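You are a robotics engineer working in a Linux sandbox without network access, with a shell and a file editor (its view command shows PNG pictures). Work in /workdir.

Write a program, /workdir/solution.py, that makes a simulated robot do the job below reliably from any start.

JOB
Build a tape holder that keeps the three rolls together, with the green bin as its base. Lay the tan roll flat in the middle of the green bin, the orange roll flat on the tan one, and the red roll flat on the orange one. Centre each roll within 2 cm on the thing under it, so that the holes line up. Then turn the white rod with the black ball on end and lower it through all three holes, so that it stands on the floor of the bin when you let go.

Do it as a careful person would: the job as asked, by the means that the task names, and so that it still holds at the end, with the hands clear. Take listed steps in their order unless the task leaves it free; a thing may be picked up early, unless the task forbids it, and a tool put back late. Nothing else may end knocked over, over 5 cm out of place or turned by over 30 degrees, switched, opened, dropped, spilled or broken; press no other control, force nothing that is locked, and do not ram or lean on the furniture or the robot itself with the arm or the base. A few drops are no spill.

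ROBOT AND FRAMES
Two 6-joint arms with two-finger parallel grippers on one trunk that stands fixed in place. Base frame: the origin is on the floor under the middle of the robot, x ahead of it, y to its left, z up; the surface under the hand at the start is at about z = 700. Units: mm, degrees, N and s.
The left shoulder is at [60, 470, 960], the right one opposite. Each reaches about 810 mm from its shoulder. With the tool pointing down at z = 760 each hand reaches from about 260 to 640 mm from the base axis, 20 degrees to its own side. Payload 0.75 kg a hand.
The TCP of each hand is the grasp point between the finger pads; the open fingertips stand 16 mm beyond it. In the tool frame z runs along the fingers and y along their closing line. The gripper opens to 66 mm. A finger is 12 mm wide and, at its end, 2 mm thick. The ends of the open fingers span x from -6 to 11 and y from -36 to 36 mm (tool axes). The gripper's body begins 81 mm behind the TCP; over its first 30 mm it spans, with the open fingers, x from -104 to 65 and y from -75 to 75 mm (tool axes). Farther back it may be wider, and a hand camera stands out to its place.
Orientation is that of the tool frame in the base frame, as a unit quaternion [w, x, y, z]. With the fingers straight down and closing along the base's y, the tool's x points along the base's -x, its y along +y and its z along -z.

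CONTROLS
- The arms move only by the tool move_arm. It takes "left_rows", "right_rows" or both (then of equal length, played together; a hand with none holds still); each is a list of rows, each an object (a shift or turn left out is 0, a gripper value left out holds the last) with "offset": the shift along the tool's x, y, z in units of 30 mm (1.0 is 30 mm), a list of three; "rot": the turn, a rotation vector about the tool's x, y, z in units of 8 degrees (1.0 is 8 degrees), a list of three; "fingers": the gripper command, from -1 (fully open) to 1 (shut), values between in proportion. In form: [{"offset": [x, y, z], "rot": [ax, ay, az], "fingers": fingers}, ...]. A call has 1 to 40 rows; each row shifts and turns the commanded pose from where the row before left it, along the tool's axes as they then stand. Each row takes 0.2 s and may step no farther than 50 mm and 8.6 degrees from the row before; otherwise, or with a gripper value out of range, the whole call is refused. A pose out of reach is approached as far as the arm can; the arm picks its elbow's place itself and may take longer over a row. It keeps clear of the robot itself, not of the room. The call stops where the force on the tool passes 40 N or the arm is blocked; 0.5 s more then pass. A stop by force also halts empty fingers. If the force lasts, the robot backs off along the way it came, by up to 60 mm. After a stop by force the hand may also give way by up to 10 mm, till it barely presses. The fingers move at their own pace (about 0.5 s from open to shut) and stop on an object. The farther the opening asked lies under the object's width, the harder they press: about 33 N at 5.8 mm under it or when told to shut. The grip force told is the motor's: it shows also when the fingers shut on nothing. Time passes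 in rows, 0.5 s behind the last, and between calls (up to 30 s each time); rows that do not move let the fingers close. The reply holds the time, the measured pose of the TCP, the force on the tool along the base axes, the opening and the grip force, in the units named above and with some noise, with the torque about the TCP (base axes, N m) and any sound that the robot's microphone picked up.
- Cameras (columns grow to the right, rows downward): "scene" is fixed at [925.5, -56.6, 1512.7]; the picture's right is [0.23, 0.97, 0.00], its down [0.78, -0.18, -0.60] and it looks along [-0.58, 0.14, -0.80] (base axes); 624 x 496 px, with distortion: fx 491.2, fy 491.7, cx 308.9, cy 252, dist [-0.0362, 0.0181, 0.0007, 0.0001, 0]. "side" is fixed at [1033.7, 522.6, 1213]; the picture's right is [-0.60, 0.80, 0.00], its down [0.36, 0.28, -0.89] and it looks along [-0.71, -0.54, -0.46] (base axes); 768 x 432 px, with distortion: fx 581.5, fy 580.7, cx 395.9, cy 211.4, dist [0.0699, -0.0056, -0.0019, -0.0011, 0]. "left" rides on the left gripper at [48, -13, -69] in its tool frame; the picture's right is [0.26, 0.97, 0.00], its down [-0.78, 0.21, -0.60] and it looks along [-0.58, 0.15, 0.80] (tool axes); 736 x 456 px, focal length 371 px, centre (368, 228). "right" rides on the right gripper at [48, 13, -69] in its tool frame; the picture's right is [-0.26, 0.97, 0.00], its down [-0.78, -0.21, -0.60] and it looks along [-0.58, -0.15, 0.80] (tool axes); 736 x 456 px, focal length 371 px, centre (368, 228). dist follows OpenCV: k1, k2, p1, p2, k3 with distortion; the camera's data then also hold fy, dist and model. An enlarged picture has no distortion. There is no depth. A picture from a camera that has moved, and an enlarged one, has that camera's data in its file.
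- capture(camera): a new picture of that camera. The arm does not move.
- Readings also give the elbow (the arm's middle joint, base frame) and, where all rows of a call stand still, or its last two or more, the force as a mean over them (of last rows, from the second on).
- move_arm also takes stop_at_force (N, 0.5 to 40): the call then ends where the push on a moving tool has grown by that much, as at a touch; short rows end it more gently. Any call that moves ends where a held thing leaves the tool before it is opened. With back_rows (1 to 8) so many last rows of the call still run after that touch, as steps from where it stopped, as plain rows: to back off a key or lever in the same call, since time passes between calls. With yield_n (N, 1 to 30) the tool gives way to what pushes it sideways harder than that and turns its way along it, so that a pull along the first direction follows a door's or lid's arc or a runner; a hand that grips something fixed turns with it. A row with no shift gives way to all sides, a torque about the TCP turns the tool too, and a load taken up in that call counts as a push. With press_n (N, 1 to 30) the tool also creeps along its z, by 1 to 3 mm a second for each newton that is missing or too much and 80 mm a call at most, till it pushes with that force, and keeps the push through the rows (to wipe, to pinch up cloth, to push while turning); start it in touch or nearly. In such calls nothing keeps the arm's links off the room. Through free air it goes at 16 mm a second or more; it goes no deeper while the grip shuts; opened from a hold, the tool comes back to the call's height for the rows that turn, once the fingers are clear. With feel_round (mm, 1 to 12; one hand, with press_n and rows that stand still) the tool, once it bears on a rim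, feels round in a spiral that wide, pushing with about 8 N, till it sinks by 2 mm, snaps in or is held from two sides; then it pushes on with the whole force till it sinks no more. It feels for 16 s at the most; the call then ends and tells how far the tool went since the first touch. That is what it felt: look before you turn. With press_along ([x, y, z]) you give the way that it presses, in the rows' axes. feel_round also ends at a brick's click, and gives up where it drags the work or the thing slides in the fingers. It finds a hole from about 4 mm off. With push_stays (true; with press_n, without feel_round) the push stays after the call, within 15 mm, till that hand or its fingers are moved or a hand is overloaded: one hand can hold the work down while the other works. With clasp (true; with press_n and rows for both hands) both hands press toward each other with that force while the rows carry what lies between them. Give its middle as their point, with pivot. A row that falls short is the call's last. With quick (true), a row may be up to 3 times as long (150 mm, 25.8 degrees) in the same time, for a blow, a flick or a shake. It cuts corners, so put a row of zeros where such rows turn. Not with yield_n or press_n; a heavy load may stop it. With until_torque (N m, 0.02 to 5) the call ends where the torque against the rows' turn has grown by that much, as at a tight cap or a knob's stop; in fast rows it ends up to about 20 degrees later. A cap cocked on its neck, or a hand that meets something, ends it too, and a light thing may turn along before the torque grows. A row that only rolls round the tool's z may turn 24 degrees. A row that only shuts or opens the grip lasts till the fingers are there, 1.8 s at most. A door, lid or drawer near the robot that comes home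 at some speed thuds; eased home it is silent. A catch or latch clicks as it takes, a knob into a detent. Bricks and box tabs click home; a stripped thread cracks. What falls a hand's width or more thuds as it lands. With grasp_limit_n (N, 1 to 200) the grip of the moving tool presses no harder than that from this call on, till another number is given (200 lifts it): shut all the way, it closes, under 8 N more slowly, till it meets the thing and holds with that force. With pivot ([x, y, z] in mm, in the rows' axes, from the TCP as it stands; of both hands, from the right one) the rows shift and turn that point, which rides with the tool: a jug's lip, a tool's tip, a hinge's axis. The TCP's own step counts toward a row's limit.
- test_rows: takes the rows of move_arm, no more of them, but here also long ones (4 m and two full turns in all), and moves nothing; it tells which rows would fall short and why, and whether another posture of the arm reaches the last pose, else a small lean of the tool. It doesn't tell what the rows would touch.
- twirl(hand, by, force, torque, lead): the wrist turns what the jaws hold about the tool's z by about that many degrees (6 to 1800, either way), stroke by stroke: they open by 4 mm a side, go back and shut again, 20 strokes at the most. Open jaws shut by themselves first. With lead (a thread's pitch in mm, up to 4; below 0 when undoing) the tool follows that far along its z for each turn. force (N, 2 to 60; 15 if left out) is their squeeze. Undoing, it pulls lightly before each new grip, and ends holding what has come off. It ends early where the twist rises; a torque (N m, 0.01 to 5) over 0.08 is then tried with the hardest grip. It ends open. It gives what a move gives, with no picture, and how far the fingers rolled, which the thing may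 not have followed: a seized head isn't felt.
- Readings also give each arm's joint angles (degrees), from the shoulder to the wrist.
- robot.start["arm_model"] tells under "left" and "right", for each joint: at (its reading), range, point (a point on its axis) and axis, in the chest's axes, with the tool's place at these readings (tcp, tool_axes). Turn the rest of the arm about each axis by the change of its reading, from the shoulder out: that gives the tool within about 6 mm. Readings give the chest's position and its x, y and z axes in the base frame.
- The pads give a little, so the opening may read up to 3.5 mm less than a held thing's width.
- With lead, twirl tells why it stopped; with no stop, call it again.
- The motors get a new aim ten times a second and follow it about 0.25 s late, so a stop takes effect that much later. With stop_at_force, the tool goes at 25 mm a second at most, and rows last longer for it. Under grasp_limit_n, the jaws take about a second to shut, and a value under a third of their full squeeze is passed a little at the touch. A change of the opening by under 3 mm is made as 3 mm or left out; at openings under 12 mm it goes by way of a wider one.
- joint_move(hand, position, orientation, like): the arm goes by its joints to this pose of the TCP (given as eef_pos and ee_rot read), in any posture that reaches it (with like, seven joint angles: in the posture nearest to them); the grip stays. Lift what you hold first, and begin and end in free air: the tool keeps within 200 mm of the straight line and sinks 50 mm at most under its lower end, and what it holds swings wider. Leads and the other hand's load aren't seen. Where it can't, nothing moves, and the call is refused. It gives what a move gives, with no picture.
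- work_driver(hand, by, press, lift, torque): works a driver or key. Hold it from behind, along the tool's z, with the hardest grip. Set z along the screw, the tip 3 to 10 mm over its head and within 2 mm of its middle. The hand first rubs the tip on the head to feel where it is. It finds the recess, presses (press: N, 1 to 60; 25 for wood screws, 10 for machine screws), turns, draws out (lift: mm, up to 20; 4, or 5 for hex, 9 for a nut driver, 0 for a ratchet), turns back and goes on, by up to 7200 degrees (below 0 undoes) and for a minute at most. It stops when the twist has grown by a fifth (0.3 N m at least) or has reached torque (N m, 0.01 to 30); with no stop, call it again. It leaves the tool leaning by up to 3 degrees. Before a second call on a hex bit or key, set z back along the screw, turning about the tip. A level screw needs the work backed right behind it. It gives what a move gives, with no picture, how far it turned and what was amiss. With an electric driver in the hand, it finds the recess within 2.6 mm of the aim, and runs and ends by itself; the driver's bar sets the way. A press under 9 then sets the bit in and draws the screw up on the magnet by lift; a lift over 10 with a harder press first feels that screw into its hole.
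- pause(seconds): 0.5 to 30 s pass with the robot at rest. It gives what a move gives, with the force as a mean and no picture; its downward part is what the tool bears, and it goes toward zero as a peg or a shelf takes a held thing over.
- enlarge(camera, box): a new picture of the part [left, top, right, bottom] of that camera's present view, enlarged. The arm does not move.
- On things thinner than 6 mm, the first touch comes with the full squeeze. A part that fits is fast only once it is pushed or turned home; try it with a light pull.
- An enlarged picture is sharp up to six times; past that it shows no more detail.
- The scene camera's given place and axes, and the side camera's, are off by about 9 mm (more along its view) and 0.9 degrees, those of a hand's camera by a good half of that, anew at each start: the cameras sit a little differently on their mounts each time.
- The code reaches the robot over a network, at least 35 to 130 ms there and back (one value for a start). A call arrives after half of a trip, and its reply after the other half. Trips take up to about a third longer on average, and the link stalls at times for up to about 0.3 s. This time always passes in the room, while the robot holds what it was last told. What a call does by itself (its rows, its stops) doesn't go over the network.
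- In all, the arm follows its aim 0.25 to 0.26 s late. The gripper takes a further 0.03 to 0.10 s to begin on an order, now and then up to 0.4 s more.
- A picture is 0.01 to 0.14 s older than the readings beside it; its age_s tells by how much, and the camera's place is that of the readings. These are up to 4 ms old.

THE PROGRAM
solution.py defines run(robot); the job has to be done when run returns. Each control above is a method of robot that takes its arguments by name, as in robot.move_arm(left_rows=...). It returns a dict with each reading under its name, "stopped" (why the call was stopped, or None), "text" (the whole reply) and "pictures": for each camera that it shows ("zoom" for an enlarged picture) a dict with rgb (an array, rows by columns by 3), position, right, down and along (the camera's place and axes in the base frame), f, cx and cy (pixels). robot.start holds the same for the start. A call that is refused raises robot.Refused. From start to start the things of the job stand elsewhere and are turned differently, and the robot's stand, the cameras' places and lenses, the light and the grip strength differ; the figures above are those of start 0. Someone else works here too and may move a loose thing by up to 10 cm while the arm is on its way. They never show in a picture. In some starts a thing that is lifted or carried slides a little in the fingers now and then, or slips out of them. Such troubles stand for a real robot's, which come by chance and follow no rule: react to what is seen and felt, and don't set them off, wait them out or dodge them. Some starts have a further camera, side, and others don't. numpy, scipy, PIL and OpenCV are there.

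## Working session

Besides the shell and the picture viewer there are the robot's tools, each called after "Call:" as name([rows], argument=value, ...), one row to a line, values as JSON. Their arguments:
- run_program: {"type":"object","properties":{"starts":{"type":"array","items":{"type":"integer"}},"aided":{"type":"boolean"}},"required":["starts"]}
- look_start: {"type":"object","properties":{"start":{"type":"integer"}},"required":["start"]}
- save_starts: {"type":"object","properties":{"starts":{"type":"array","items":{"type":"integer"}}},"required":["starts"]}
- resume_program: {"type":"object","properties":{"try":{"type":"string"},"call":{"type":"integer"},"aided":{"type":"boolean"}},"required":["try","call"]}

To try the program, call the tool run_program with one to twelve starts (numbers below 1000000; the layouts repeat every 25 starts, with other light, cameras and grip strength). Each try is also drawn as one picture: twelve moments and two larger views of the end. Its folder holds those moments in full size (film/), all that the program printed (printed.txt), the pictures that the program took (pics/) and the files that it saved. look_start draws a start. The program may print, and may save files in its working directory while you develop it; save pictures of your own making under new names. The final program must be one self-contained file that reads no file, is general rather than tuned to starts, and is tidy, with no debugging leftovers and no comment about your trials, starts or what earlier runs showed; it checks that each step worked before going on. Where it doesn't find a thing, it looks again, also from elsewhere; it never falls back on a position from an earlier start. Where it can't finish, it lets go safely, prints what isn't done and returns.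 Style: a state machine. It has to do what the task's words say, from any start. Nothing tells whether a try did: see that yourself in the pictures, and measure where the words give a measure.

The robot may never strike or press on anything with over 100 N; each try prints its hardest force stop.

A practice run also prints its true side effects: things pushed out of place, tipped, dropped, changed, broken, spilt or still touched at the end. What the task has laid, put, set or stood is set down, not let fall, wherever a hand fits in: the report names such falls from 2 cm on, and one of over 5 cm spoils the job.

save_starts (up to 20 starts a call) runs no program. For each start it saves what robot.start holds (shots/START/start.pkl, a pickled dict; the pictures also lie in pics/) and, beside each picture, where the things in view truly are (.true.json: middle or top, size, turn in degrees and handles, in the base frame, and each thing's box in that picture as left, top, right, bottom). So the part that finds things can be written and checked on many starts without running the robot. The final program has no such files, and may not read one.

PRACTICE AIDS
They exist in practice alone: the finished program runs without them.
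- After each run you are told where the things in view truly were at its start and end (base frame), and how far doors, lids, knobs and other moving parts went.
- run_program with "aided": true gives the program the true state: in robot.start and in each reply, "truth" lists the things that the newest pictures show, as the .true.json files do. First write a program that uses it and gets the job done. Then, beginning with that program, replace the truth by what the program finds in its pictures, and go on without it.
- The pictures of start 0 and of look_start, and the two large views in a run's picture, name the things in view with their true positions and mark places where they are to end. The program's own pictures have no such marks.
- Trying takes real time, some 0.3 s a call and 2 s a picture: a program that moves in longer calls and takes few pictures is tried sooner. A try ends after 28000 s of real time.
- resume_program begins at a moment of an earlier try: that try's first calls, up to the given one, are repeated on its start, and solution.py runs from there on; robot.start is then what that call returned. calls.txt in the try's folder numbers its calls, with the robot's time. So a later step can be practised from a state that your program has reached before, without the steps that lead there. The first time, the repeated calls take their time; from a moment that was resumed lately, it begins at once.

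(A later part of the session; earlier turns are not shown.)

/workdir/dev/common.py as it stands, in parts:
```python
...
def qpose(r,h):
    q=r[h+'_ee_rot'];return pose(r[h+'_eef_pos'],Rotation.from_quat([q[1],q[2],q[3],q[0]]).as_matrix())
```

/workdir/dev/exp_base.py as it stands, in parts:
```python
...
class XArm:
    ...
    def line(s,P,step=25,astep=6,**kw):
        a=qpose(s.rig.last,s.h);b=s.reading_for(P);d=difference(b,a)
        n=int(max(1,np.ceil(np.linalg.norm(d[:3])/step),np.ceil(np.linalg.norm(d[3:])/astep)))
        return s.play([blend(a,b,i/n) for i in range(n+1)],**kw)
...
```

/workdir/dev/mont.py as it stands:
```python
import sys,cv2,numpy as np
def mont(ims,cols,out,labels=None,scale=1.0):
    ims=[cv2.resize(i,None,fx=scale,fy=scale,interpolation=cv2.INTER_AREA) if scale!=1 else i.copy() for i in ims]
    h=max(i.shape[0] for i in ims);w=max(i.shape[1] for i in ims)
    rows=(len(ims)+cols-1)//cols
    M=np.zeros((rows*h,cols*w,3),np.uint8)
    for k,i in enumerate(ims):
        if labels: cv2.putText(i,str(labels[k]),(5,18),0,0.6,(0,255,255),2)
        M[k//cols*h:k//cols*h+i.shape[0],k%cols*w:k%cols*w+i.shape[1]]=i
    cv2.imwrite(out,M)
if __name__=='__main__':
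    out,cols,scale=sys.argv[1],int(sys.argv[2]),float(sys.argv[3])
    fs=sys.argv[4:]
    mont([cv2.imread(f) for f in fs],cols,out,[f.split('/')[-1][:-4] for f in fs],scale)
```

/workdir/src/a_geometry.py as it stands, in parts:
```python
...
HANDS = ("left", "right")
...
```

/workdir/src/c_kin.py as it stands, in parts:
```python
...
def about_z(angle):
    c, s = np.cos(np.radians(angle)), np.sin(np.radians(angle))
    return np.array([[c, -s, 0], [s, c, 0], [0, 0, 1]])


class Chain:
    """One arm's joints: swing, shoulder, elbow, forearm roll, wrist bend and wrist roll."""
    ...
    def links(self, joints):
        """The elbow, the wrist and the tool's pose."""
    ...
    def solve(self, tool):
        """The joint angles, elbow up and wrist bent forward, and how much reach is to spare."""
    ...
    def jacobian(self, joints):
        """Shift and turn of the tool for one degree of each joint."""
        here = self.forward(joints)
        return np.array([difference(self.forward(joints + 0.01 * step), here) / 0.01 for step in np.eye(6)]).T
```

Call:
run_program(starts=[0,1], aided=true)

```text
start 0: the program ran to its end; ended at 275 s after 182 calls; force stops 0; side effects: none; picture: runs/008_start0/film.png
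truly, at the start (base frame, mm): tape roll middle [399.0, 306.0, 724.0], turned 146.0 degrees; first green parts bin top [425.0, 69.0, 706.0], turned 160.0 degrees; marking tape roll middle [349.0, -123.0, 725.0], turned 112.0 degrees; warning tape roll middle [617.0, -86.0, 724.0], turned 74.0 degrees; downrod middle [574.0, 274.0, 721.0], turned -132.0 degrees; parts bin middle [425.0, 69.0, 730.0], turned 160.0 degrees
truly, at the end (base frame, mm): tape roll middle [399.0, 306.0, 724.0], turned 146.0 degrees; first green parts bin top [425.0, 69.0, 706.0], turned 160.0 degrees; marking tape roll middle [349.0, -123.0, 725.0], turned 112.0 degrees; warning tape roll middle [617.0, -86.0, 724.0], turned 74.0 degrees; downrod middle [574.0, 274.0, 721.0], turned -132.0 degrees; tape measure middle [750.0, -77.0, 733.0], turned -90.0 degrees; parts bin middle [425.0, 69.0, 730.0], turned 160.0 degrees; front side flap of the ninth fan carton middle [1079.0, -101.0, 833.0], turned to 194.0 degrees (shut 0.0, open 194.0)
truly, parts that move: front side flap of the ninth fan carton turns from 0 (shut) to 194 (open) degrees: 194 at the start, 194 to 194 on the way, 194 at the end
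time: 1.1
left_eef_pos: [458.5, 322.8, 895.6]
left_ee_rot: [-0.011, 0.172, 0.985, 0.003]
left_force: [-12.7, 3.1, 0.7]
left_moment: [0.01, 0.41, 0.06]
left_width: 65.9
left_grip_force: 0.1
left_joint angles: [20.3, 19.8, 0.0, 95.2, -0.1, 66.3, 0.5]
left_elbow: [208.0, 414.8, 1222.0]
right_eef_pos: [285.0, -51.6, 910.1]
right_ee_rot: [-0.003, 0.0, 1.0, -0.005]
right_force: [1.9, 3.7, 1.7]
right_moment: [-0.25, 0.18, 0.0]
right_width: 65.9
right_grip_force: 0.1
right_joint angles: [61.7, 27.4, 0.0, 79.9, 0.0, 73.4, 61.6]
right_elbow: [149.9, -302.0, 1198.9]
chest position: [-0.0, -0.1, 960.0]
chest axes: [[1.0, 0.0, 0.0], [0.0, 1.0, 0.0], [0.0, 0.0, 1.0]]
time: 2.7
left_eef_pos: [459.8, 322.6, 895.3]
left_ee_rot: [-0.009, 0.173, 0.985, 0.002]
left_force: [-9.1, 2.9, 0.2]
left_moment: [0.06, 0.42, 0.1]
left_width: 65.9
left_grip_force: 0.0
left_joint angles: [20.3, 19.8, 0.0, 95.2, -0.1, 66.1, 0.4]
left_elbow: [208.0, 414.8, 1222.0]
right_eef_pos: [460.9, -322.7, 883.3]
right_ee_rot: [-0.022, -0.171, 0.985, -0.004]
right_force: [17.4, 6.6, -2.1]
right_moment: [-0.07, 0.33, -0.07]
right_width: 65.9
right_grip_force: 0.1
right_joint angles: [20.2, 22.0, 0.0, 94.3, 0.0, 66.3, 0.4]
right_elbow: [217.1, -412.0, 1215.9]
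chest position: [-0.0, -0.1, 960.0]
chest axes: [[1.0, -0.0001, 0.0], [0.0001, 1.0, 0.0], [0.0, 0.0, 1.0]]
{'left': array([-20.  ,  19.53,  94.69,   0.  ,  65.79,  -0.  ]), 'right': array([20.  , 19.53, 94.69,  0.  , 65.79,  0.  ])}
{'left': array([-20.  ,  48.73,  51.5 ,   0.  ,  79.77,  -0.  ]), 'right': array([20.  , 48.73, 51.5 ,  0.  , 79.77,  0.  ])}
{'left': array([-20.  ,   7.43, 121.87,   0.  ,  50.71,   0.  ]), 'right': array([ 20.  ,   7.43, 121.87,   0.  ,  50.71,  -0.  ])}
{'left': array([-20.  ,  34.85,  61.05,   0.  ,  39.09,  -0.  ]), 'right': array([20.  , 34.85, 61.05, -0.  , 39.09,  0.  ])}

start 1: the program ran to its end; ended at 277 s after 182 calls; force stops 0; side effects: none; picture: runs/008_start1/film.png
truly, at the start (base frame, mm): tape roll middle [312.0, 306.0, 724.0], turned -58.0 degrees; first green parts bin top [330.0, 23.0, 706.0], turned -90.0 degrees; marking tape roll middle [305.0, -136.0, 725.0], turned -173.0 degrees; warning tape roll middle [566.0, -196.0, 724.0], turned -22.0 degrees; downrod middle [575.0, 143.0, 721.0], turned 134.0 degrees; parts bin middle [330.0, 23.0, 730.0], turned -90.0 degrees
truly, at the end (base frame, mm): tape roll middle [312.0, 306.0, 724.0], turned -58.0 degrees; marking tape roll middle [305.0, -136.0, 725.0], turned -173.0 degrees; warning tape roll middle [566.0, -196.0, 724.0], turned -22.0 degrees; downrod middle [575.0, 143.0, 721.0], turned 134.0 degrees; tape measure middle [700.0, -177.0, 733.0], turned -90.0 degrees; front side flap of the ninth fan carton middle [1029.0, 149.0, 833.0], turned to 194.0 degrees (shut 0.0, open 194.0)
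truly, parts that move: front side flap of the ninth fan carton turns from 0 (shut) to 194 (open) degrees: 194 at the start, 194 to 194 on the way, 194 at the end
time: 1.3
left_eef_pos: [458.3, 323.2, 895.5]
left_ee_rot: [-0.011, 0.17, 0.985, 0.003]
left_force: [-14.2, 4.6, 0.2]
left_moment: [0.08, 0.46, 0.08]
left_width: 66.0
left_grip_force: 0.1
left_joint angles: [20.2, 19.7, 0.0, 95.4, -0.1, 66.2, 0.6]
left_elbow: [207.1, 416.1, 1222.1]
right_eef_pos: [333.5, -118.5, 1007.5]
right_ee_rot: [-0.004, -0.001, 1.0, -0.005]
right_force: [2.3, 4.0, 3.4]
right_moment: [-0.34, 0.13, -0.02]
right_width: 66.0
right_grip_force: 0.0
right_joint angles: [52.1, 17.8, 0.0, 76.0, 0.0, 86.9, 52.0]
right_elbow: [151.0, -352.9, 1226.9]
chest position: [0.0, 0.0, 960.0]
chest axes: [[1.0, 0.0, 0.0], [0.0, 1.0, 0.0], [0.0, 0.0, 1.0]]
time: 2.7
left_eef_pos: [459.0, 323.5, 895.4]
left_ee_rot: [-0.01, 0.175, 0.985, 0.003]
left_force: [-13.1, 5.0, 0.3]
left_moment: [0.11, 0.26, 0.02]
left_width: 66.0
left_grip_force: 0.0
left_joint angles: [20.2, 19.8, 0.0, 95.3, -0.1, 66.2, 0.1]
left_elbow: [208.0, 416.1, 1221.9]
right_eef_pos: [463.4, -321.2, 899.3]
right_ee_rot: [-0.004, -0.172, 0.985, 0.0]
right_force: [4.1, 1.3, 5.8]
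right_moment: [-0.05, 0.33, -0.07]
right_width: 66.0
right_grip_force: 0.0
right_joint angles: [20.2, 19.8, 0.0, 94.3, 0.1, 66.3, 0.3]
right_elbow: [207.9, -416.1, 1222.0]
chest position: [0.0, 0.0, 960.0]
chest axes: [[1.0, 0.0, 0.0], [0.0, 1.0, 0.0], [0.0, 0.0, 1.0]]
{'left': array([-20.  ,  19.53,  94.69,   0.  ,  65.79,  -0.  ]), 'right': array([20.  , 19.53, 94.69,  0.  , 65.79,  0.  ])}
{'left': array([-20.  ,  48.73,  51.5 ,   0.  ,  79.77,  -0.  ]), 'right': array([20.  , 48.73, 51.5 ,  0.  , 79.77,  0.  ])}
{'left': array([-20.  ,   7.43, 121.87,   0.  ,  50.71,   0.  ]), 'right': array([ 20.  ,   7.43, 121.87,   0.  ,  50.71,  -0.  ])}
{'left': array([-20.  ,  34.85,  61.05,   0.  ,  39.09,  -0.  ]), 'right': array([20.  , 34.85, 61.05, -0.  , 39.09,  0.  ])}
```

```bash
cd /workdir; cat > dev/plot.py <<'EOF'
import cv2,numpy as np
COLS=[(200,0,0),(0,0,220),(0,150,0),(0,140,220),(160,0,160),(0,0,0)]
def panel(series,w=330,h=230,title='',lines=False):
    im=np.full((h,w,3),255,np.uint8)
    X=np.concatenate([s[0] for s in series]);Y=np.concatenate([s[1] for s in series])
    x0,x1,y0,y1=X.min(),X.max()+1e-9,Y.min(),Y.max()+1e-9
    f=lambda x,y:(int(40+(x-x0)/(x1-x0)*(w-50)),int(h-20-(y-y0)/(y1-y0)*(h-40)))
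    for t in np.linspace(0,1,5):
        y=y0+t*(y1-y0);cv2.line(im,f(x0,y),f(x1,y),(225,225,225));cv2.putText(im,'%.2f'%y,(0,f(x0,y)[1]+4),0,.35,(0,0,0))
        x=x0+t*(x1-x0);cv2.line(im,f(x,y0),f(x,y1),(225,225,225));cv2.putText(im,'%.2f'%x,(f(x,y0)[0]-18,h-5),0,.35,(0,0,0))
    for k,s in enumerate(series):
        P=[f(a,b) for a,b in zip(s[0],s[1])]
        for p in P: cv2.circle(im,p,2,COLS[k%6],-1)
        if lines:
            for a,b in zip(P,P[1:]): cv2.line(im,a,b,COLS[k%6])
    cv2.putText(im,title,(45,13),0,.45,(0,0,0));return im
def grid(rows,out): cv2.imwrite(out,np.vstack([np.hstack(r) for r in rows]))
EOF
cat > dev/sid.py <<'EOF'
import sys;sys.path.insert(0,'/workdir/dev')
from common import *
from plot import *
def load(f,h):
    S,D=pickle.load(open(f,'rb'));K=Chain(S,h)
    q=np.array([K.solve(qpose(d['r'],h))[0] for d in D]);c=np.array([K.solve(d['cmd'][h])[0] for d in D])
    tau=[]
    for d,qq in zip(D,q):
        r=d['r'];J=K.jacobian(qq)
        F=np.array(r.get(h+'_mean force',r[h+'_force']));M=np.array(r[h+'_moment'])
        tau.append(np.degrees(J[:3].T@F)/1000+J[3:].T@M)
    return K,D,q,c,np.array(tau)
if __name__=='__main__':
    rows=[]
    for f in sys.argv[1:]:
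        K,D,q,c,tau=load(f,'left');n=len(q)//4
        rows.append([panel([(np.arange(len(q)),c[:,j]-q[:,j])],title='lead %d'%j,lines=True) for j in range(6)])
        rows.append([panel([((c-q)[k*n:k*n+n,j],tau[k*n:k*n+n,j]) for k in range(4)],title='tau vs lead %d'%j) for j in range(6)])
    grid(rows,'dev/a.png')
EOF
python3 dev/sid.py runs/008_start0/sysid.pkl runs/008_start1/sysid.pkl
```

```text
(no output)
```

View /workdir/dev/a.png

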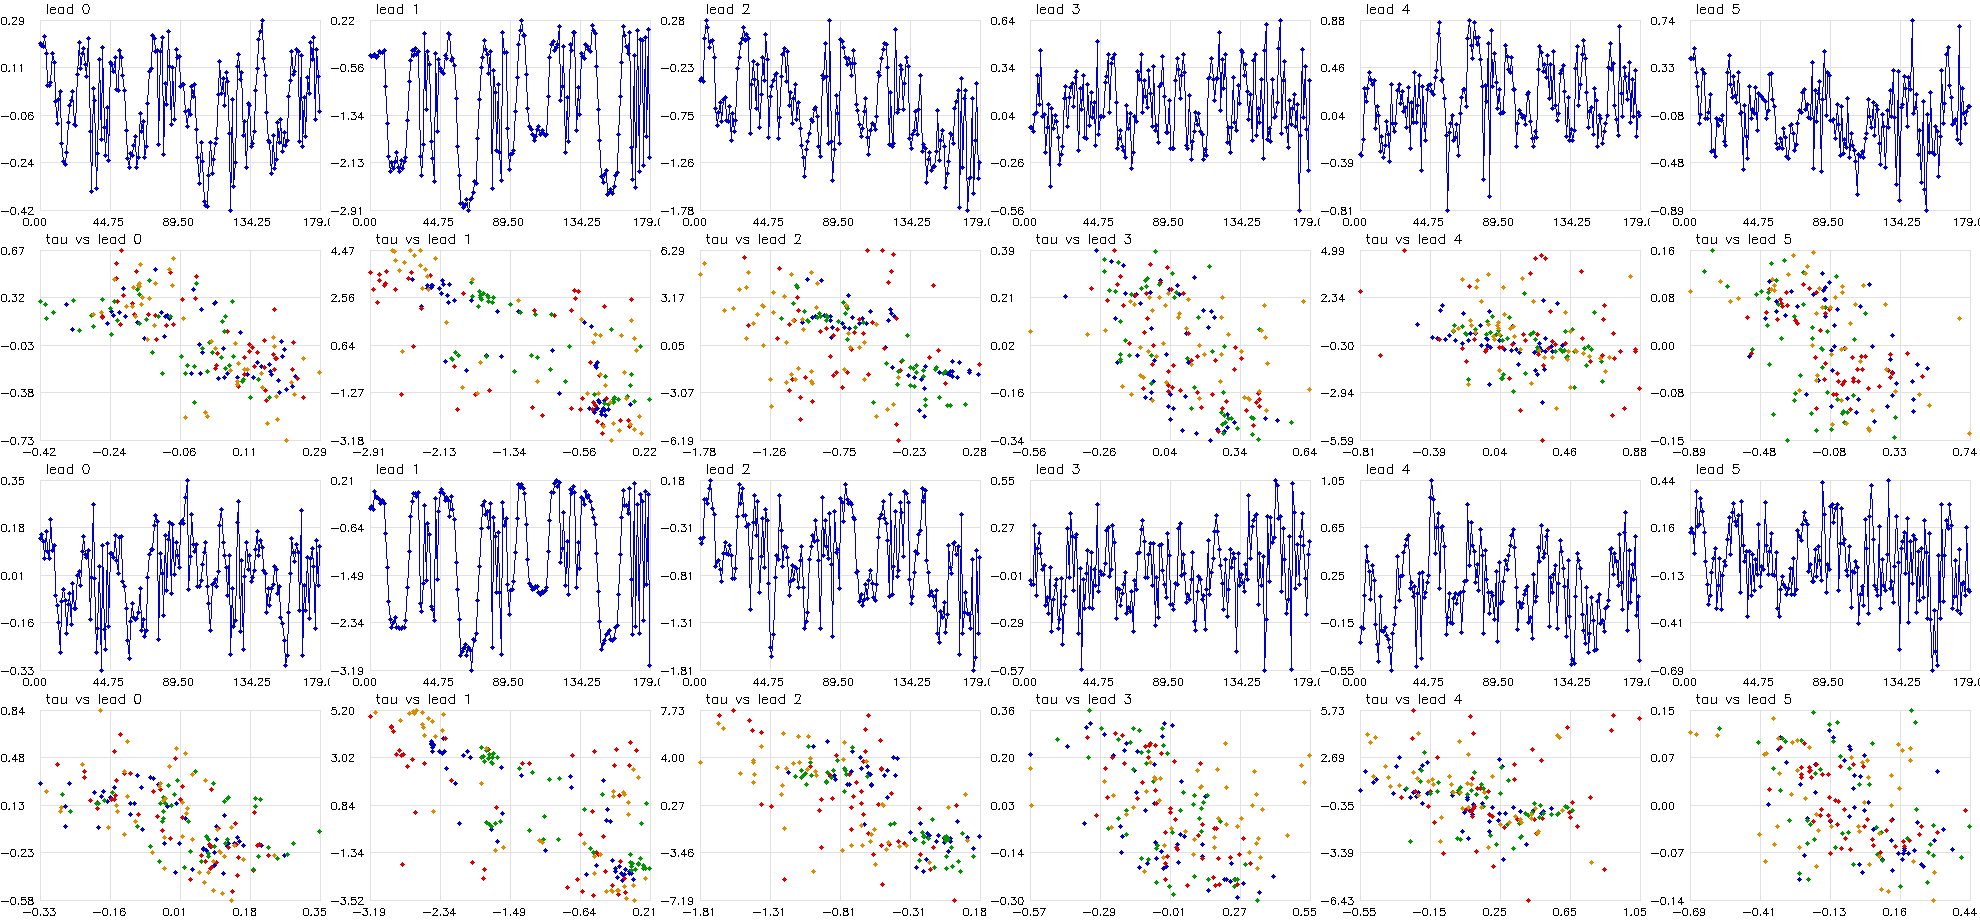

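```bash
cd /workdir; cat > dev/t5.py <<'EOF'
from sid import *
K,D,q,c,tau=load('runs/008_start0/sysid.pkl','left')
for i in range(45,90):
    print(D[i]['tag'].ljust(5),D[i]['hold'],'dc',c[i]-c[i-1],'dq',q[i]-q[i-1],'lead',c[i]-q[i],'tau',tau[i][[1,2,4]],'dp',np.array(D[i]['r']['left_eef_pos'])-D[i-1]['r']['left_eef_pos'])
EOF
python3 dev/t5.py
```

```text
base  2 dc [  1.18  28.89 -38.91   0.    12.18   0.47] dq [  0.81  29.03 -39.35  -0.11  12.17   0.49] lead [ 0.13 -0.57 -0.55  0.03  0.31  0.09] tau [2.8  6.29 4.54] dp [110.4 -34.2 -58.6]
hold  2 dc [-0.  0.  0. -0. -0. -0.] dq [ 0.01  0.05 -0.11  0.    0.06  0.01] lead [ 0.12 -0.62 -0.44  0.03  0.25  0.08] tau [2.83 6.25 4.54] dp [0.2 0.  0.1]
hold  10 dc [ 0.  0.  0.  0.  0. -0.] dq [ 0.03  0.03 -0.06  0.    0.03  0.03] lead [ 0.1  -0.65 -0.37  0.03  0.22  0.06] tau [2.05 4.88 3.7 ] dp [0.2 0.2 0. ]
ramp  2 dc [0.15 0.6  0.5  0.5  0.5  0.5 ] dq [0.1  0.31 0.43 0.29 0.35 0.51] lead [ 0.15 -0.37 -0.31  0.24  0.37  0.04] tau [-2.43 -1.65 -0.29] dp [-2.9  3.1 -5.2]
ramp  2 dc [0.15 0.6  0.5  0.5  0.5  0.5 ] dq [0.27 0.65 0.49 0.46 0.44 0.65] lead [ 0.03 -0.42 -0.3   0.28  0.43 -0.11] tau [-1.95 -1.02 -0.19] dp [-3.4  5.7 -8.6]
ramp  2 dc [0.15 0.6  0.5  0.5  0.5  0.5 ] dq [0.15 0.18 1.21 0.36 0.17 0.43] lead [ 0.03 -0.   -1.    0.42  0.76 -0.04] tau [-2.63 -2.11 -0.67] dp [-5.4  4.8 -7.5]
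ramp  2 dc [0.15 0.6  0.5  0.5  0.5  0.5 ] dq [-0.    0.62  0.27  0.87  0.41  0.19] lead [ 0.18 -0.02 -0.78  0.05  0.86  0.27] tau [-2.4  -1.72 -0.64] dp [-2.9  4.2 -6.9]
ramp  2 dc [0.15 0.6  0.5  0.5  0.5  0.5 ] dq [0.18 1.02 0.06 0.19 1.02 0.5 ] lead [ 0.15 -0.44 -0.34  0.36  0.34  0.28] tau [-0.06  1.77  1.58] dp [-5.2  4.3 -9.3]
ramp  2 dc [0.15 0.6  0.5  0.5  0.5  0.5 ] dq [0.22 0.57 0.26 0.47 0.49 0.72] lead [ 0.08 -0.41 -0.09  0.39  0.35  0.06] tau [-1.67 -0.78 -0.11] dp [-3.   4.9 -6.1]
hold  10 dc [ 0.  0.  0.  0.  0. -0.] dq [ 0.06  0.12 -0.07 -0.02  0.17  0.06] lead [ 0.03 -0.53 -0.02  0.42  0.18 -0.  ] tau [-1.49 -0.31  0.29] dp [-0.4  0.6 -0.7]
ramp  2 dc [-0.15 -0.6  -0.5  -0.5  -0.5  -0.5 ] dq [ 0.   -0.06 -0.13 -0.2  -0.17 -0.18] lead [-0.12 -1.07 -0.39  0.11 -0.15 -0.32] tau [2.03 4.13 2.97] dp [ 1.1 -1.1  1. ]
ramp  2 dc [-0.15 -0.6  -0.5  -0.5  -0.5  -0.5 ] dq [-0.05  0.19 -0.83 -0.21  0.16 -0.46] lead [-0.23 -1.86 -0.06 -0.18 -0.81 -0.36] tau [2.72 3.95 2.66] dp [ 2.5 -2.1  2. ]
ramp  2 dc [-0.15 -0.6  -0.5  -0.5  -0.5  -0.5 ] dq [-0.12 -0.12  0.08 -0.57 -1.19 -0.51] lead [-0.26 -2.34 -0.64 -0.11 -0.12 -0.35] tau [ 2.13  0.9  -0.02] dp [ 2.8 -4.2  0.1]
ramp  2 dc [-0.15 -0.6  -0.5  -0.5  -0.5  -0.5 ] dq [-0.2  -0.14 -0.63 -0.55 -0.58 -0.58] lead [-0.21 -2.8  -0.51 -0.06 -0.04 -0.28] tau [ 3.49  1.56 -0.54] dp [ 3.9 -5.4  3.9]
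ramp  2 dc [-0.15 -0.6  -0.5  -0.5  -0.5  -0.5 ] dq [-0.14 -0.6  -0.16 -0.4  -0.57 -0.41] lead [-0.21 -2.8  -0.85 -0.16  0.03 -0.36] tau [ 3.26  1.11 -0.42] dp [ 3.1 -4.   6.2]
ramp  2 dc [-0.15 -0.6  -0.5  -0.5  -0.5  -0.5 ] dq [-0.19 -0.53 -0.77 -0.47 -0.28 -0.67] lead [-0.18 -2.87 -0.57 -0.19 -0.19 -0.2 ] tau [ 2.88  0.78 -0.51] dp [ 4.4 -5.2  8.7]
hold  10 dc [ 0. -0.  0. -0.  0. -0.] dq [-0.04 -0.05 -0.15  0.04 -0.02  0.07] lead [-0.14 -2.82 -0.42 -0.23 -0.17 -0.27] tau [ 2.34 -0.2  -1.24] dp [ 0.8 -0.5  1.2]
ramp  2 dc [-0.15 -0.6  -0.5  -0.5  -0.5  -0.5 ] dq [-0.03 -0.68 -0.13 -0.83 -0.61 -0.34] lead [-0.26 -2.74 -0.79  0.1  -0.05 -0.43] tau [ 3.02  0.69 -0.67] dp [ 2.9 -4.4  7.1]
ramp  2 dc [-0.15 -0.6  -0.5  -0.5  -0.5  -0.5 ] dq [-0.19 -0.44 -0.69 -0.36 -0.22 -0.48] lead [-0.22 -2.91 -0.61 -0.05 -0.33 -0.45] tau [3.55 1.74 0.01] dp [ 3.5 -4.5  7.7]
ramp  2 dc [-0.15 -0.6  -0.5  -0.5  -0.5  -0.5 ] dq [-0.31 -0.78 -0.22 -0.59 -0.88 -0.78] lead [-0.06 -2.73 -0.89  0.04  0.05 -0.16] tau [ 3.12  0.94 -0.45] dp [ 3.4 -6.7  8.8]
ramp  2 dc [-0.15 -0.6  -0.5  -0.5  -0.5  -0.5 ] dq [-0.08 -0.61 -0.31 -0.16 -0.64 -0.51] lead [-0.13 -2.72 -1.08 -0.3   0.19 -0.15] tau [ 3.6   1.66 -0.05] dp [ 3.9 -2.9  7.8]
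ramp  2 dc [-0.15 -0.6  -0.5  -0.5  -0.5  -0.5 ] dq [-0.19 -0.7  -0.38 -0.6  -0.58 -0.42] lead [-0.09 -2.63 -1.21 -0.2   0.27 -0.23] tau [ 2.86  0.49 -0.84] dp [ 3.1 -5.3  9.2]
ramp  2 dc [-0.15 -0.6  -0.5  -0.5  -0.5  -0.5 ] dq [-0.02 -0.78 -0.29 -0.73 -0.5  -0.35] lead [-0.22 -2.45 -1.42  0.03  0.26 -0.38] tau [ 3.55  1.32 -0.46] dp [ 2.9 -3.9  9.7]
hold  10 dc [ 0.  0.  0. -0. -0.  0.] dq [-0.04  0.03 -0.3   0.03  0.15 -0.05] lead [-0.18 -2.47 -1.12 -0.    0.11 -0.33] tau [ 3.32  1.43 -0.25] dp [ 0.5 -0.5  1.3]
ramp  2 dc [0.15 0.6  0.5  0.5  0.5  0.5 ] dq [-0.01 -0.15  0.42  0.18 -0.1   0.32] lead [-0.02 -1.73 -1.04  0.31  0.72 -0.15] tau [-1.37 -4.82 -4.21] dp [-0.9  0.9 -0.8]
ramp  2 dc [0.15 0.6  0.5  0.5  0.5  0.5 ] dq [ 0.03 -0.04  0.41  0.55  0.33  0.38] lead [ 0.1  -1.09 -0.95  0.26  0.88 -0.03] tau [-1.87 -3.64 -2.73] dp [-1.9  3.  -2.1]
ramp  2 dc [0.15 0.6  0.5  0.5  0.5  0.5 ] dq [0.14 0.07 0.34 0.34 0.73 0.52] lead [ 0.11 -0.56 -0.8   0.42  0.66 -0.06] tau [-1.96 -1.93 -0.88] dp [-2.9  3.8 -2.8]
ramp  2 dc [0.15 0.6  0.5  0.5  0.5  0.5 ] dq [0.03 0.43 0.52 0.87 0.62 0.33] lead [ 0.23 -0.39 -0.82  0.05  0.54  0.11] tau [-1.8  -0.67  0.04] dp [-3.6  4.8 -7.3]
ramp  2 dc [0.15 0.6  0.5  0.5  0.5  0.5 ] dq [0.16 0.32 0.38 0.29 0.18 0.47] lead [ 0.22 -0.11 -0.69  0.26  0.86  0.15] tau [-2.4  -1.73 -0.56] dp [-1.7  3.4 -5.2]
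ramp  2 dc [0.15 0.6  0.5  0.5  0.5  0.5 ] dq [0.2  0.75 0.47 0.6  0.63 0.67] lead [ 0.17 -0.26 -0.67  0.16  0.72 -0.03] tau [-1.5  -0.26  0.32] dp [-3.9  5.7 -9.9]
hold  10 dc [ 0. -0.  0. -0.  0.  0.] dq [-0.    0.08  0.1   0.07  0.06 -0.04] lead [ 0.18 -0.34 -0.77  0.08  0.66  0.01] tau [-0.6   1.04  1.11] dp [-0.7  0.5 -1.3]
rand  2 dc [-0.59 -0.25 -0.14  0.22 -0.06  0.35] dq [-0.24  0.06  0.18 -0.02 -0.13  0.46] lead [-0.18 -0.65 -1.1   0.32  0.73 -0.1 ] tau [-1.9  -2.2  -1.03] dp [-1.3 -2.1 -1.5]
rand  2 dc [ 1.09  0.57 -1.72  5.53  1.82 -2.63] dq [ 0.74  0.21 -1.62  5.67  2.02 -2.62] lead [ 0.17 -0.29 -1.2   0.17  0.53 -0.1 ] tau [2.18 5.06 3.82] dp [ 9.  25.1  7.2]
rand  2 dc [ 0.47 -5.74  1.95 -8.98  0.46  2.61] dq [ 0.42 -3.48  1.07 -8.77  0.69  2.14] lead [ 0.22 -2.56 -0.32 -0.04  0.29  0.38] tau [-1.36 -6.19 -5.59] dp [-10.4 -24.   27.7]
rand  2 dc [-1.64  5.38 -2.61  6.97 -4.16 -0.93] dq [-1.2   3.43 -2.58  6.59 -3.32 -0.02] lead [-0.21 -0.62 -0.35  0.34 -0.54 -0.53] tau [2.52 6.   4.99] dp [ 20.1   4.2 -19.8]
rand  2 dc [ 0.24 -0.37  1.86 -3.62  1.35  2.1 ] dq [-0.03 -0.01  1.49 -3.22  0.51  1.43] lead [ 0.06 -0.98  0.03 -0.06  0.3   0.13] tau [-2.19 -2.48 -1.47] dp [-11.7  -7.7  -8.2]
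rand  2 dc [-0.7  -1.08  1.39  0.69 -0.21 -5.54] dq [-0.62 -0.12  1.74  0.66 -0.07 -5.28] lead [-0.03 -1.94 -0.33 -0.03  0.16 -0.13] tau [-1.96 -5.15 -3.96] dp [-8.2 -1.  -7.8]
rand  2 dc [ 1.24  1.13 -0.31 -4.02  4.42  2.83] dq [ 0.96  0.05  0.42 -3.91  3.91  2.59] lead [ 0.25 -0.85 -1.06 -0.14  0.67  0.11] tau [1.84 3.17 1.92] dp [-16.    1.5  -1.6]
rand  2 dc [ 0.15 -1.14  0.95  2.27 -5.36  1.36] dq [ 0.28 -0.02 -0.39  1.92 -4.    1.25] lead [ 0.12 -1.97  0.28  0.22 -0.69  0.21] tau [-0.21 -1.24 -0.88] dp [18.   3.4  1.2]
rand  2 dc [-0.21 -1.23 -1.3   0.83  3.54 -1.98] dq [ 0.01 -0.77  0.02  0.82  2.06 -1.22] lead [-0.1  -2.42 -1.04  0.23  0.79 -0.56] tau [ 0.57 -3.37 -3.84] dp [-4.5  4.7  7.5]
rand  2 dc [ 0.82  2.64 -3.61  1.36 -0.09  0.93] dq [ 0.61  0.2  -3.2   1.19  0.41  0.31] lead [ 0.11  0.02 -1.45  0.41  0.29  0.06] tau [2.48 5.8  4.68] dp [14.8  5.4 14.5]
rand  2 dc [-2.25 -0.37  1.81  0.75 -1.42  2.46] dq [-2.06 -0.04  1.47  1.   -1.72  2.06] lead [-0.08 -0.31 -1.12  0.15  0.58  0.46] tau [-2.91 -2.93 -1.23] dp [ -5.9 -15.8  -7.1]
rand  2 dc [ 0.8   0.14  0.79 -3.41 -0.01 -2.15] dq [ 0.54  0.14  0.21 -3.18  0.25 -1.6 ] lead [ 0.18 -0.31 -0.54 -0.07  0.33 -0.08] tau [-2.56 -1.89 -0.48] dp [-3.9 -4.5 -2.5]
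rand  2 dc [-0.04 -1.3   0.23  1.17 -3.08  0.51] dq [-0.01 -0.04  0.42  1.18 -2.85  0.15] lead [ 0.15 -1.57 -0.73 -0.08  0.09  0.29] tau [-1.19 -2.77 -2.15] dp [ 9.   0.8 -1.6]
rand  2 dc [ 0.41 -0.47 -1.11 -0.14  1.76  1.95] dq [ 0.4   0.19 -0.78 -0.35  1.59  1.97] lead [ 0.16 -2.24 -1.06  0.13  0.26  0.26] tau [3.44 2.31 0.27] dp [-1.3  3.5  2. ]
```

```bash
cd /workdir; cat > dev/t5.py <<'EOF'
from sid import *
for f in ('runs/008_start0/sysid.pkl','runs/008_start1/sysid.pkl'):
  for h in HANDS:
    K,D,q,c,tau=load(f,h);L=c-q
    print(f,h)
    res=[]
    for b in range(4):
        o=b*45+3
        pos=list(range(o+1,o+6))+[o+25,o+26];neg=list(range(o+11,o+13))+list(range(o+14,o+20))
        print(' q',q[o][[1,2,4]],'+',L[pos].mean(0),' -',L[neg].mean(0),'tau+',tau[pos].mean(0)[[0,1,2,4]],'tau-',tau[neg].mean(0)[[0,1,2,4]])
        for idx in (pos,neg):
            for i in idx:
                d=K.jacobian(q[i])@(L[i]-L[idx].mean(0));R=about_z(q[i][0]);res.append(np.r_[d[:3]@R,d[3:]@R])
    res=np.array(res);print('  sd radial,tang,z,rot',res.std(0)*1.08, 'max',abs(res).max(0))
EOF
python3 dev/t5.py
```

```text
runs/008_start0/sysid.pkl left
 q [20.47 95.11 66.01] + [ 0.11 -0.33  0.12  0.18  0.24  0.13]  - [-0.1  -2.15 -0.8  -0.07 -0.11 -0.21] tau+ [-0.23 -1.98 -1.77 -0.61] tau- [0.22 2.97 1.59 0.06]
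 q [49.7  52.31 79.89] + [ 0.12 -0.24 -0.55  0.27  0.62  0.08]  - [-0.17 -2.73 -0.93 -0.09  0.03 -0.3 ] tau+ [-0.18 -1.8  -0.84 -0.04] tau- [ 0.28  3.23  1.09 -0.43]
 q [  9.32 122.49  50.55] + [-0.01 -0.17 -0.12  0.28  0.44 -0.17]  - [-0.27 -1.64 -0.91 -0.09 -0.01 -0.43] tau+ [-0.2  -1.49 -1.89 -0.79] tau- [0.2  2.63 1.93 0.39]
 q [35.64 62.27 39.14] + [ 0.18 -0.12 -0.78  0.13  0.35  0.19]  - [-0.16 -2.52 -1.14  0.03 -0.06 -0.25] tau+ [-0.27 -2.23 -1.21 -0.41] tau- [0.3  4.04 1.89 0.39]
  sd radial,tang,z,rot [0.6  0.53 0.91 0.12 0.17 0.14] max [1.57 1.58 3.37 0.26 0.51 0.35]
runs/008_start0/sysid.pkl right
 q [21.55 95.13 66.27] + [ 0.17 -0.3   0.06  0.06  0.13  0.32]  - [-0.12 -2.14 -0.84 -0.04 -0.09 -0.19] tau+ [-0.24 -1.84 -1.88 -0.72] tau- [ 0.25  2.99  1.45 -0.11]
 q [49.71 52.82 79.99] + [ 0.09 -0.5  -0.26  0.07  0.05  0.06]  - [-0.13 -2.92 -0.36 -0.06 -0.23 -0.12] tau+ [-0.24 -0.95  0.63  1.03] tau- [ 0.33  2.7   0.06 -1.25]
 q [  9.22 121.99  51.29] + [ 0.07 -0.38  0.23  0.1   0.14  0.1 ]  - [-0.18 -1.96 -0.57  0.03 -0.12 -0.26] tau+ [-0.19 -1.53 -1.54 -0.51] tau- [0.14 2.72 1.77 0.16]
 q [35.77 61.83 39.58] + [ 0.1  -0.48 -0.13  0.08  0.01  0.12]  - [-0.13 -3.   -0.5  -0.05 -0.46 -0.06] tau+ [-0.27 -2.55 -1.58 -0.56] tau- [0.38 4.37 2.25 0.55]
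  sd radial,tang,z,rot [0.91 0.45 1.21 0.13 0.26 0.13] max [2.26 1.27 3.88 0.36 0.55 0.36]
runs/008_start1/sysid.pkl left
 q [20.12 95.21 66.21] + [ 0.13 -0.12 -0.04  0.07  0.35  0.26]  - [-0.09 -2.42 -0.68 -0.23 -0.29 -0.15] tau+ [-0.17 -2.25 -2.22 -0.78] tau- [0.22 3.54 2.38 0.4 ]
 q [49.5  52.84 79.83] + [ 0.11 -0.24 -0.43  0.13  0.5   0.05]  - [-0.13 -2.84 -0.84 -0.17  0.02 -0.17] tau+ [-0.16 -2.24 -1.36 -0.31] tau- [ 0.25  3.19  0.86 -0.72]
 q [  9.11 122.23  50.83] + [ 0.12  0.04 -0.13  0.16  0.49  0.01]  - [-0.02 -1.77 -0.99 -0.12  0.   -0.16] tau+ [-0.18 -1.89 -2.4  -0.96] tau- [0.18 3.12 2.58 0.59]
 q [35.45 62.12 39.52] + [ 0.1  -0.23 -0.33  0.13  0.23  0.  ]  - [-0.11 -2.6  -1.26  0.13 -0.12 -0.29] tau+ [-0.22 -2.9  -2.25 -1.04] tau- [0.14 4.92 3.   1.07]
  sd radial,tang,z,rot [0.61 0.55 0.92 0.14 0.18 0.11] max [1.34 1.48 2.37 0.38 0.59 0.24]
runs/008_start1/sysid.pkl right
 q [20.25 95.25 66.1 ] + [ 0.06 -0.01 -0.28  0.17  0.34  0.11]  - [-0.2  -2.23 -0.66 -0.11 -0.29 -0.29] tau+ [-0.26 -2.12 -1.97 -0.6 ] tau- [0.26 3.26 1.92 0.15]
 q [49.61 52.41 80.01] + [ 0.16 -0.47 -0.06  0.13  0.22  0.19]  - [-0.1  -2.97 -0.41 -0.13 -0.22 -0.1 ] tau+ [-0.28 -2.3  -1.4  -0.28] tau- [ 0.34  2.86  0.29 -1.1 ]
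 q [  9.25 122.6   50.83] + [-0.03 -0.11 -0.11  0.18  0.27 -0.03]  - [-0.24 -2.   -0.57  0.06 -0.17 -0.36] tau+ [-0.2  -1.61 -1.97 -0.74] tau- [0.21 2.88 2.11 0.32]
 q [35.93 61.5  39.61] + [ 0.05 -0.53  0.19  0.21 -0.09 -0.01]  - [-0.22 -2.97 -0.57  0.01 -0.38 -0.16] tau+ [-0.22 -2.9  -2.21 -0.91] tau- [0.34 4.51 2.41 0.6 ]
  sd radial,tang,z,rot [0.76 0.49 0.92 0.13 0.23 0.12] max [2.18 1.06 2.88 0.3  0.78 0.24]
```

```bash
cd /workdir/runs/006_start0/pics; python3 ../../../dev/mont.py ../../../dev/a.png 3 0.8 025_zoom.png 102_zoom.png 107_zoom.png 095_left.png 108_left.png 120_left.png; cd /workdir; python3 - <<'EOF'
import pickle,numpy as np
np.set_printoptions(precision=2,suppress=True)
for i in range(33):
    s=pickle.load(open(f'shots/{i}/start.pkl','rb'));p=s['pictures']
    print(i,np.round(p['scene']['position']),round(p['scene']['f']),p['scene']['rgb'].shape[:2],'|',np.round(p['side']['position']),round(p['side']['f']),p['side']['rgb'].shape[:2],'|',s['chest position'],np.round(s['left_eef_pos']),np.round(s['right_eef_pos']),p['left']['f'],p['left']['rgb'].shape[:2])
EOF
```

```text
0 [ 926.  -57. 1513.] 491 (496, 624) | [1034.  523. 1213.] 582 (432, 768) | [-0.0, -0.1, 960.0] [403. 276. 968.] [285. -52. 910.] 370.9 (456, 736)
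1 [ 862.  499. 1458.] 552 (496, 624) | [1043. -453. 1106.] 538 (432, 768) | [0.0, 0.0, 960.0] [361. 210. 963.] [ 334. -119. 1007.] 370.9 (456, 736)
2 [ 853. -285. 1579.] 440 (496, 624) | [ 378.  813. 1016.] 582 (432, 768) | [0.2, -0.3, 960.0] [398. 129. 966.] [ 366. -202.  982.] 370.9 (456, 736)
3 [ 864.  452. 1349.] 577 (496, 624) | [ 961. -375. 1120.] 526 (432, 768) | [-0.1, -0.1, 959.9] [ 366.  203. 1016.] [340. -96. 975.] 370.9 (456, 736)
4 [ 902.  -44. 1550.] 632 (496, 624) | [ 624.  679. 1202.] 543 (432, 768) | [-0.1, 0.0, 960.0] [ 351.   52. 1019.] [ 424. -220.  935.] 370.9 (456, 736)
5 [ 783.  666. 1333.] 568 (496, 624) | [ 930. -572. 1049.] 552 (432, 768) | [-0.1, 0.1, 960.0] [410. 215. 970.] [ 337. -107. 1040.] 370.9 (456, 736)
6 [1253.  131. 1688.] 640 (496, 624) | [ 750. -672. 1229.] 462 (432, 768) | [0.0, -0.1, 960.2] [ 329.  131. 1013.] [ 338. -106. 1007.] 370.9 (456, 736)
7 [ 826.  499. 1337.] 516 (496, 624) | [ 584. -843. 1204.] 554 (432, 768) | [0.0, 0.0, 959.9] [406. 100. 936.] [ 369. -196. 1025.] 370.9 (456, 736)
8 [1101. -316. 1753.] 640 (496, 624) | [ 777. 1096. 1225.] 582 (432, 768) | [-0.1, -0.1, 960.0] [390. 248. 932.] [ 325. -140. 1011.] 370.9 (456, 736)
9 [ 866. -362. 1348.] 480 (496, 624) | [1505. -794. 1504.] 582 (432, 768) | [-0.1, 0.1, 960.2] [338. 347. 971.] [290.  -3. 935.] 370.9 (456, 736)
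10 [ 907.  370. 1288.] 560 (496, 624) | [  30. -936. 1105.] 582 (432, 768) | [0.2, -0.1, 959.9] [ 290.   -6. 1034.] [ 406. -441.  934.] 370.9 (456, 736)
11 [ 682. -444. 1466.] 475 (496, 624) | [ 821.  651. 1173.] 512 (432, 768) | [-0.0, -0.1, 960.2] [377. 180. 976.] [ 340.  -96. 1010.] 370.9 (456, 736)
12 [ 849.  705. 1702.] 640 (496, 624) | [ 797. -673. 1169.] 573 (432, 768) | [-0.0, 0.0, 960.1] [ 327.  137. 1039.] [ 328. -132. 1040.] 370.9 (456, 736)
13 [ 992.   76. 1466.] 510 (496, 624) | [ 515. -700. 1214.] 483 (432, 768) | [0.1, 0.0, 960.0] [477. 327. 988.] [283. -62. 942.] 370.9 (456, 736)
14 [ 875. -226. 1496.] 470 (496, 624) | [ 478.  851. 1088.] 582 (432, 768) | [-0.1, 0.1, 960.1] [384. 232. 965.] [ 398. -124.  942.] 370.9 (456, 736)
15 [ 806.  360. 1541.] 466 (496, 624) | [ 599. -684. 1219.] 513 (432, 768) | [0.1, -0.0, 960.0] [372. 190. 966.] [ 398. -128.  945.] 370.9 (456, 736)
16 [ 892.  285. 1604.] 540 (496, 624) | [ 858.  803. 1086.] 582 (432, 768) | [-0.1, 0.0, 960.1] [384. 164. 962.] [ 325. -141. 1015.] 370.9 (456, 736)
17 [ 935.  126. 1540.] 564 (496, 624) | [ 432.  830. 1224.] 582 (432, 768) | [0.1, 0.2, 959.9] [468. 262. 941.] [ 388. -154.  936.] 370.9 (456, 736)
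18 [1084. -194. 1346.] 527 (496, 624) | [1084.  519. 1112.] 582 (432, 768) | [0.1, -0.1, 960.1] [ 356.  220. 1008.] [ 396. -132.  948.] 370.9 (456, 736)
19 [ 835. -425. 1526.] 448 (496, 624) | [ 653. -891. 1033.] 582 (432, 768) | [0.1, -0.2, 960.0] [ 348.   64. 1001.] [ 369. -197. 1040.] 370.9 (456, 736)
20 [ 913. -435. 1311.] 548 (496, 624) | [1089.  423. 1186.] 574 (432, 768) | [-0.0, -0.2, 959.9] [437. 403. 941.] [344. -85. 986.] 370.9 (456, 736)
21 [ 795. -488. 1419.] 462 (496, 624) | [ 709.  713. 1160.] 562 (432, 768) | [0.0, 0.0, 960.0] [378. 180. 994.] [ 327. -136. 1013.] 370.9 (456, 736)
22 [ 884.  526. 1361.] 542 (496, 624) | [1216.   76. 1072.] 582 (432, 768) | [0.0, 0.0, 960.0] [ 336.  113. 1029.] [ 376. -183.  949.] 370.9 (456, 736)
23 [ 762.  509. 1352.] 546 (496, 624) | [ 985. -530. 1178.] 519 (432, 768) | [-0.0, 0.1, 959.9] [347.  70. 992.] [ 437. -307. 1019.] 370.9 (456, 736)
24 [ 814.  442. 1431.] 484 (496, 624) | [ 302. -796. 1155.] 564 (432, 768) | [0.1, 0.1, 960.0] [398. 126. 931.] [ 382. -171.  954.] 370.9 (456, 736)
25 [1042.  425. 1298.] 611 (496, 624) | [ 448. -728. 1046.] 582 (432, 768) | [-0.2, -0.0, 960.0] [469. 309. 979.] [286. -44. 943.] 370.9 (456, 736)
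26 [ 801. -431. 1469.] 437 (496, 624) | [1157.  245. 1210.] 582 (432, 768) | [-0.0, 0.0, 960.0] [ 354.  222. 1036.] [ 330. -130. 1011.] 370.9 (456, 736)
27 [ 997.  442. 1823.] 640 (496, 624) | [ 207. -867. 1073.] 582 (432, 768) | [-0.1, 0.1, 960.1] [400. 119. 942.] [ 401. -259.  963.] 370.9 (456, 736)
28 [ 754. -354. 1417.] 475 (496, 624) | [182. 843. 992.] 582 (432, 768) | [-0.1, 0.2, 960.0] [ 361.  212. 1039.] [348. -65. 989.] 370.9 (456, 736)
29 [1117.  -91. 1297.] 592 (496, 624) | [ 592.  707. 1154.] 561 (432, 768) | [0.1, 0.1, 960.0] [347.  72. 989.] [ 410. -275.  934.] 370.9 (456, 736)
30 [ 644. -368. 1584.] 416 (496, 624) | [1021.  584. 1062.] 582 (432, 768) | [0.1, -0.1, 959.9] [395. 284. 957.] [408. -89. 934.] 370.9 (456, 736)
31 [ 784.  632. 1304.] 542 (496, 624) | [ 535. -819. 1030.] 582 (432, 768) | [-0.0, -0.1, 960.2] [424. 227. 986.] [ 369. -197. 1036.] 370.9 (456, 736)
32 [ 386.  619. 1360.] 620 (496, 624) | [ 897.  594. 1038.] 582 (432, 768) | [-0.1, 0.2, 959.8] [ 349.   61. 1033.] [ 404. -303.  961.] 370.9 (456, 736)
```

View /workdir/dev/a.png

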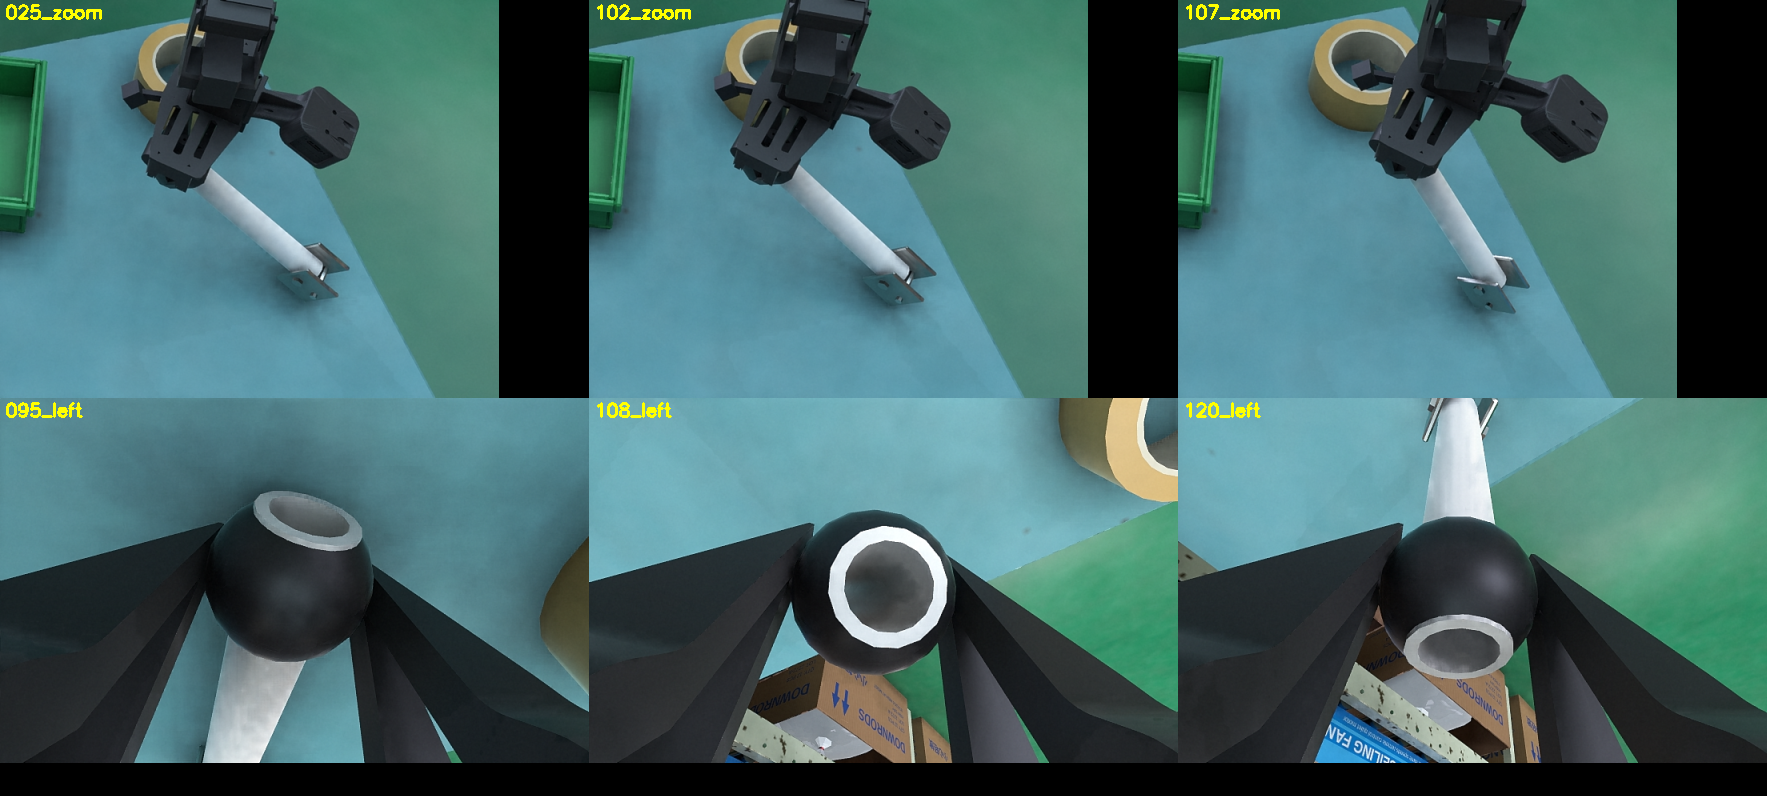

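```bash
cd /workdir; df -h . | tail -1; free -g | head -2; cat > dev/t6.py <<'EOF'
from sid import *
from scipy.optimize import minimize
data=[load(f,h) for f in ('runs/008_start0/sysid.pkl','runs/008_start1/sysid.pkl') for h in HANDS]
pre=[]
for K,D,q,c,tau in data:
    J=np.array([K.jacobian(x) for x in q]);W=np.array([np.linalg.norm((K.links(x)[1]-K.shoulder)[:2]) for x in q]);pre.append((J,W))
def errs(p,mode):
    E=[]
    for (K,D,q,c,tau),(J,W) in zip(data,pre):
        s=np.zeros(6)
        for i in range(1,len(q)):
            half=np.array([p[0],p[1]+p[2]*(W[i]-450)/100,p[3]+p[7]*(W[i]-450)/100,p[4],p[5],p[6]]);half=np.maximum(half,1e-3)
            dc=c[i]-c[i-1];s2=np.clip(s+dc/half,-1,1);dq=dc-(s2-s)*half
            act=q[i]-q[i-1];e=act-dq
            if mode==1: s2=np.clip(s+(dc-act)/half,-1,1)
            if mode==2: s2=np.where(abs(act)>0.4,np.sign(act),np.clip(s+(dc-act)/half,-1,1))
            if mode==3: s2=np.clip(s2-0.4*e/half,-1,1)
            s=s2
            if D[i]['tag'] in('ramp','rand'):
                d=J[i]@e;E.append(d[:3]@about_z(q[i][0]))
    return np.array(E)
p0=np.array([.12,1.05,.17,.35,.12,.22,.17,0])
print('none',errs(p0*0,0).std(0))
for mode in range(4):
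    f=lambda p:np.mean(errs(p,mode)**2)
    r=minimize(f,p0,method='Powell',options=dict(maxfev=250))
    print(mode,errs(p0,mode).std(0),r.x,errs(r.x,mode).std(0),abs(errs(r.x,mode)).max(0))
EOF
python3 dev/t6.py
```

```text
/dev/vda        252G  1.9G   80G   3% /
               total        used        free      shared  buff/cache   available
Mem:               3           0           3           0           0           3
none [2.51 1.51 8.38]
0 [1.03 0.69 1.57] [ 0.13  1.04  0.16  0.36  0.13  0.15  0.17 -0.01] [0.99 0.68 1.57] [3.48 2.49 8.39]
1 [1.56 1.02 2.73] [ 0.15  1.08  0.1   0.4   0.06 -3.97  0.17 -0.08] [1.48 0.96 2.62] [ 4.88  2.7  10.69]
2 [1.04 0.91 1.63] [ 0.14  1.05  0.16  0.36  0.15  0.15  0.17 -0.02] [1.01 0.88 1.63] [3.47 2.68 8.12]
3 [0.98 0.7  1.55] [ 0.14  1.06  0.16  0.37  0.15  0.17  0.17 -0.01] [0.96 0.67 1.54] [3.71 2.08 7.91]
```

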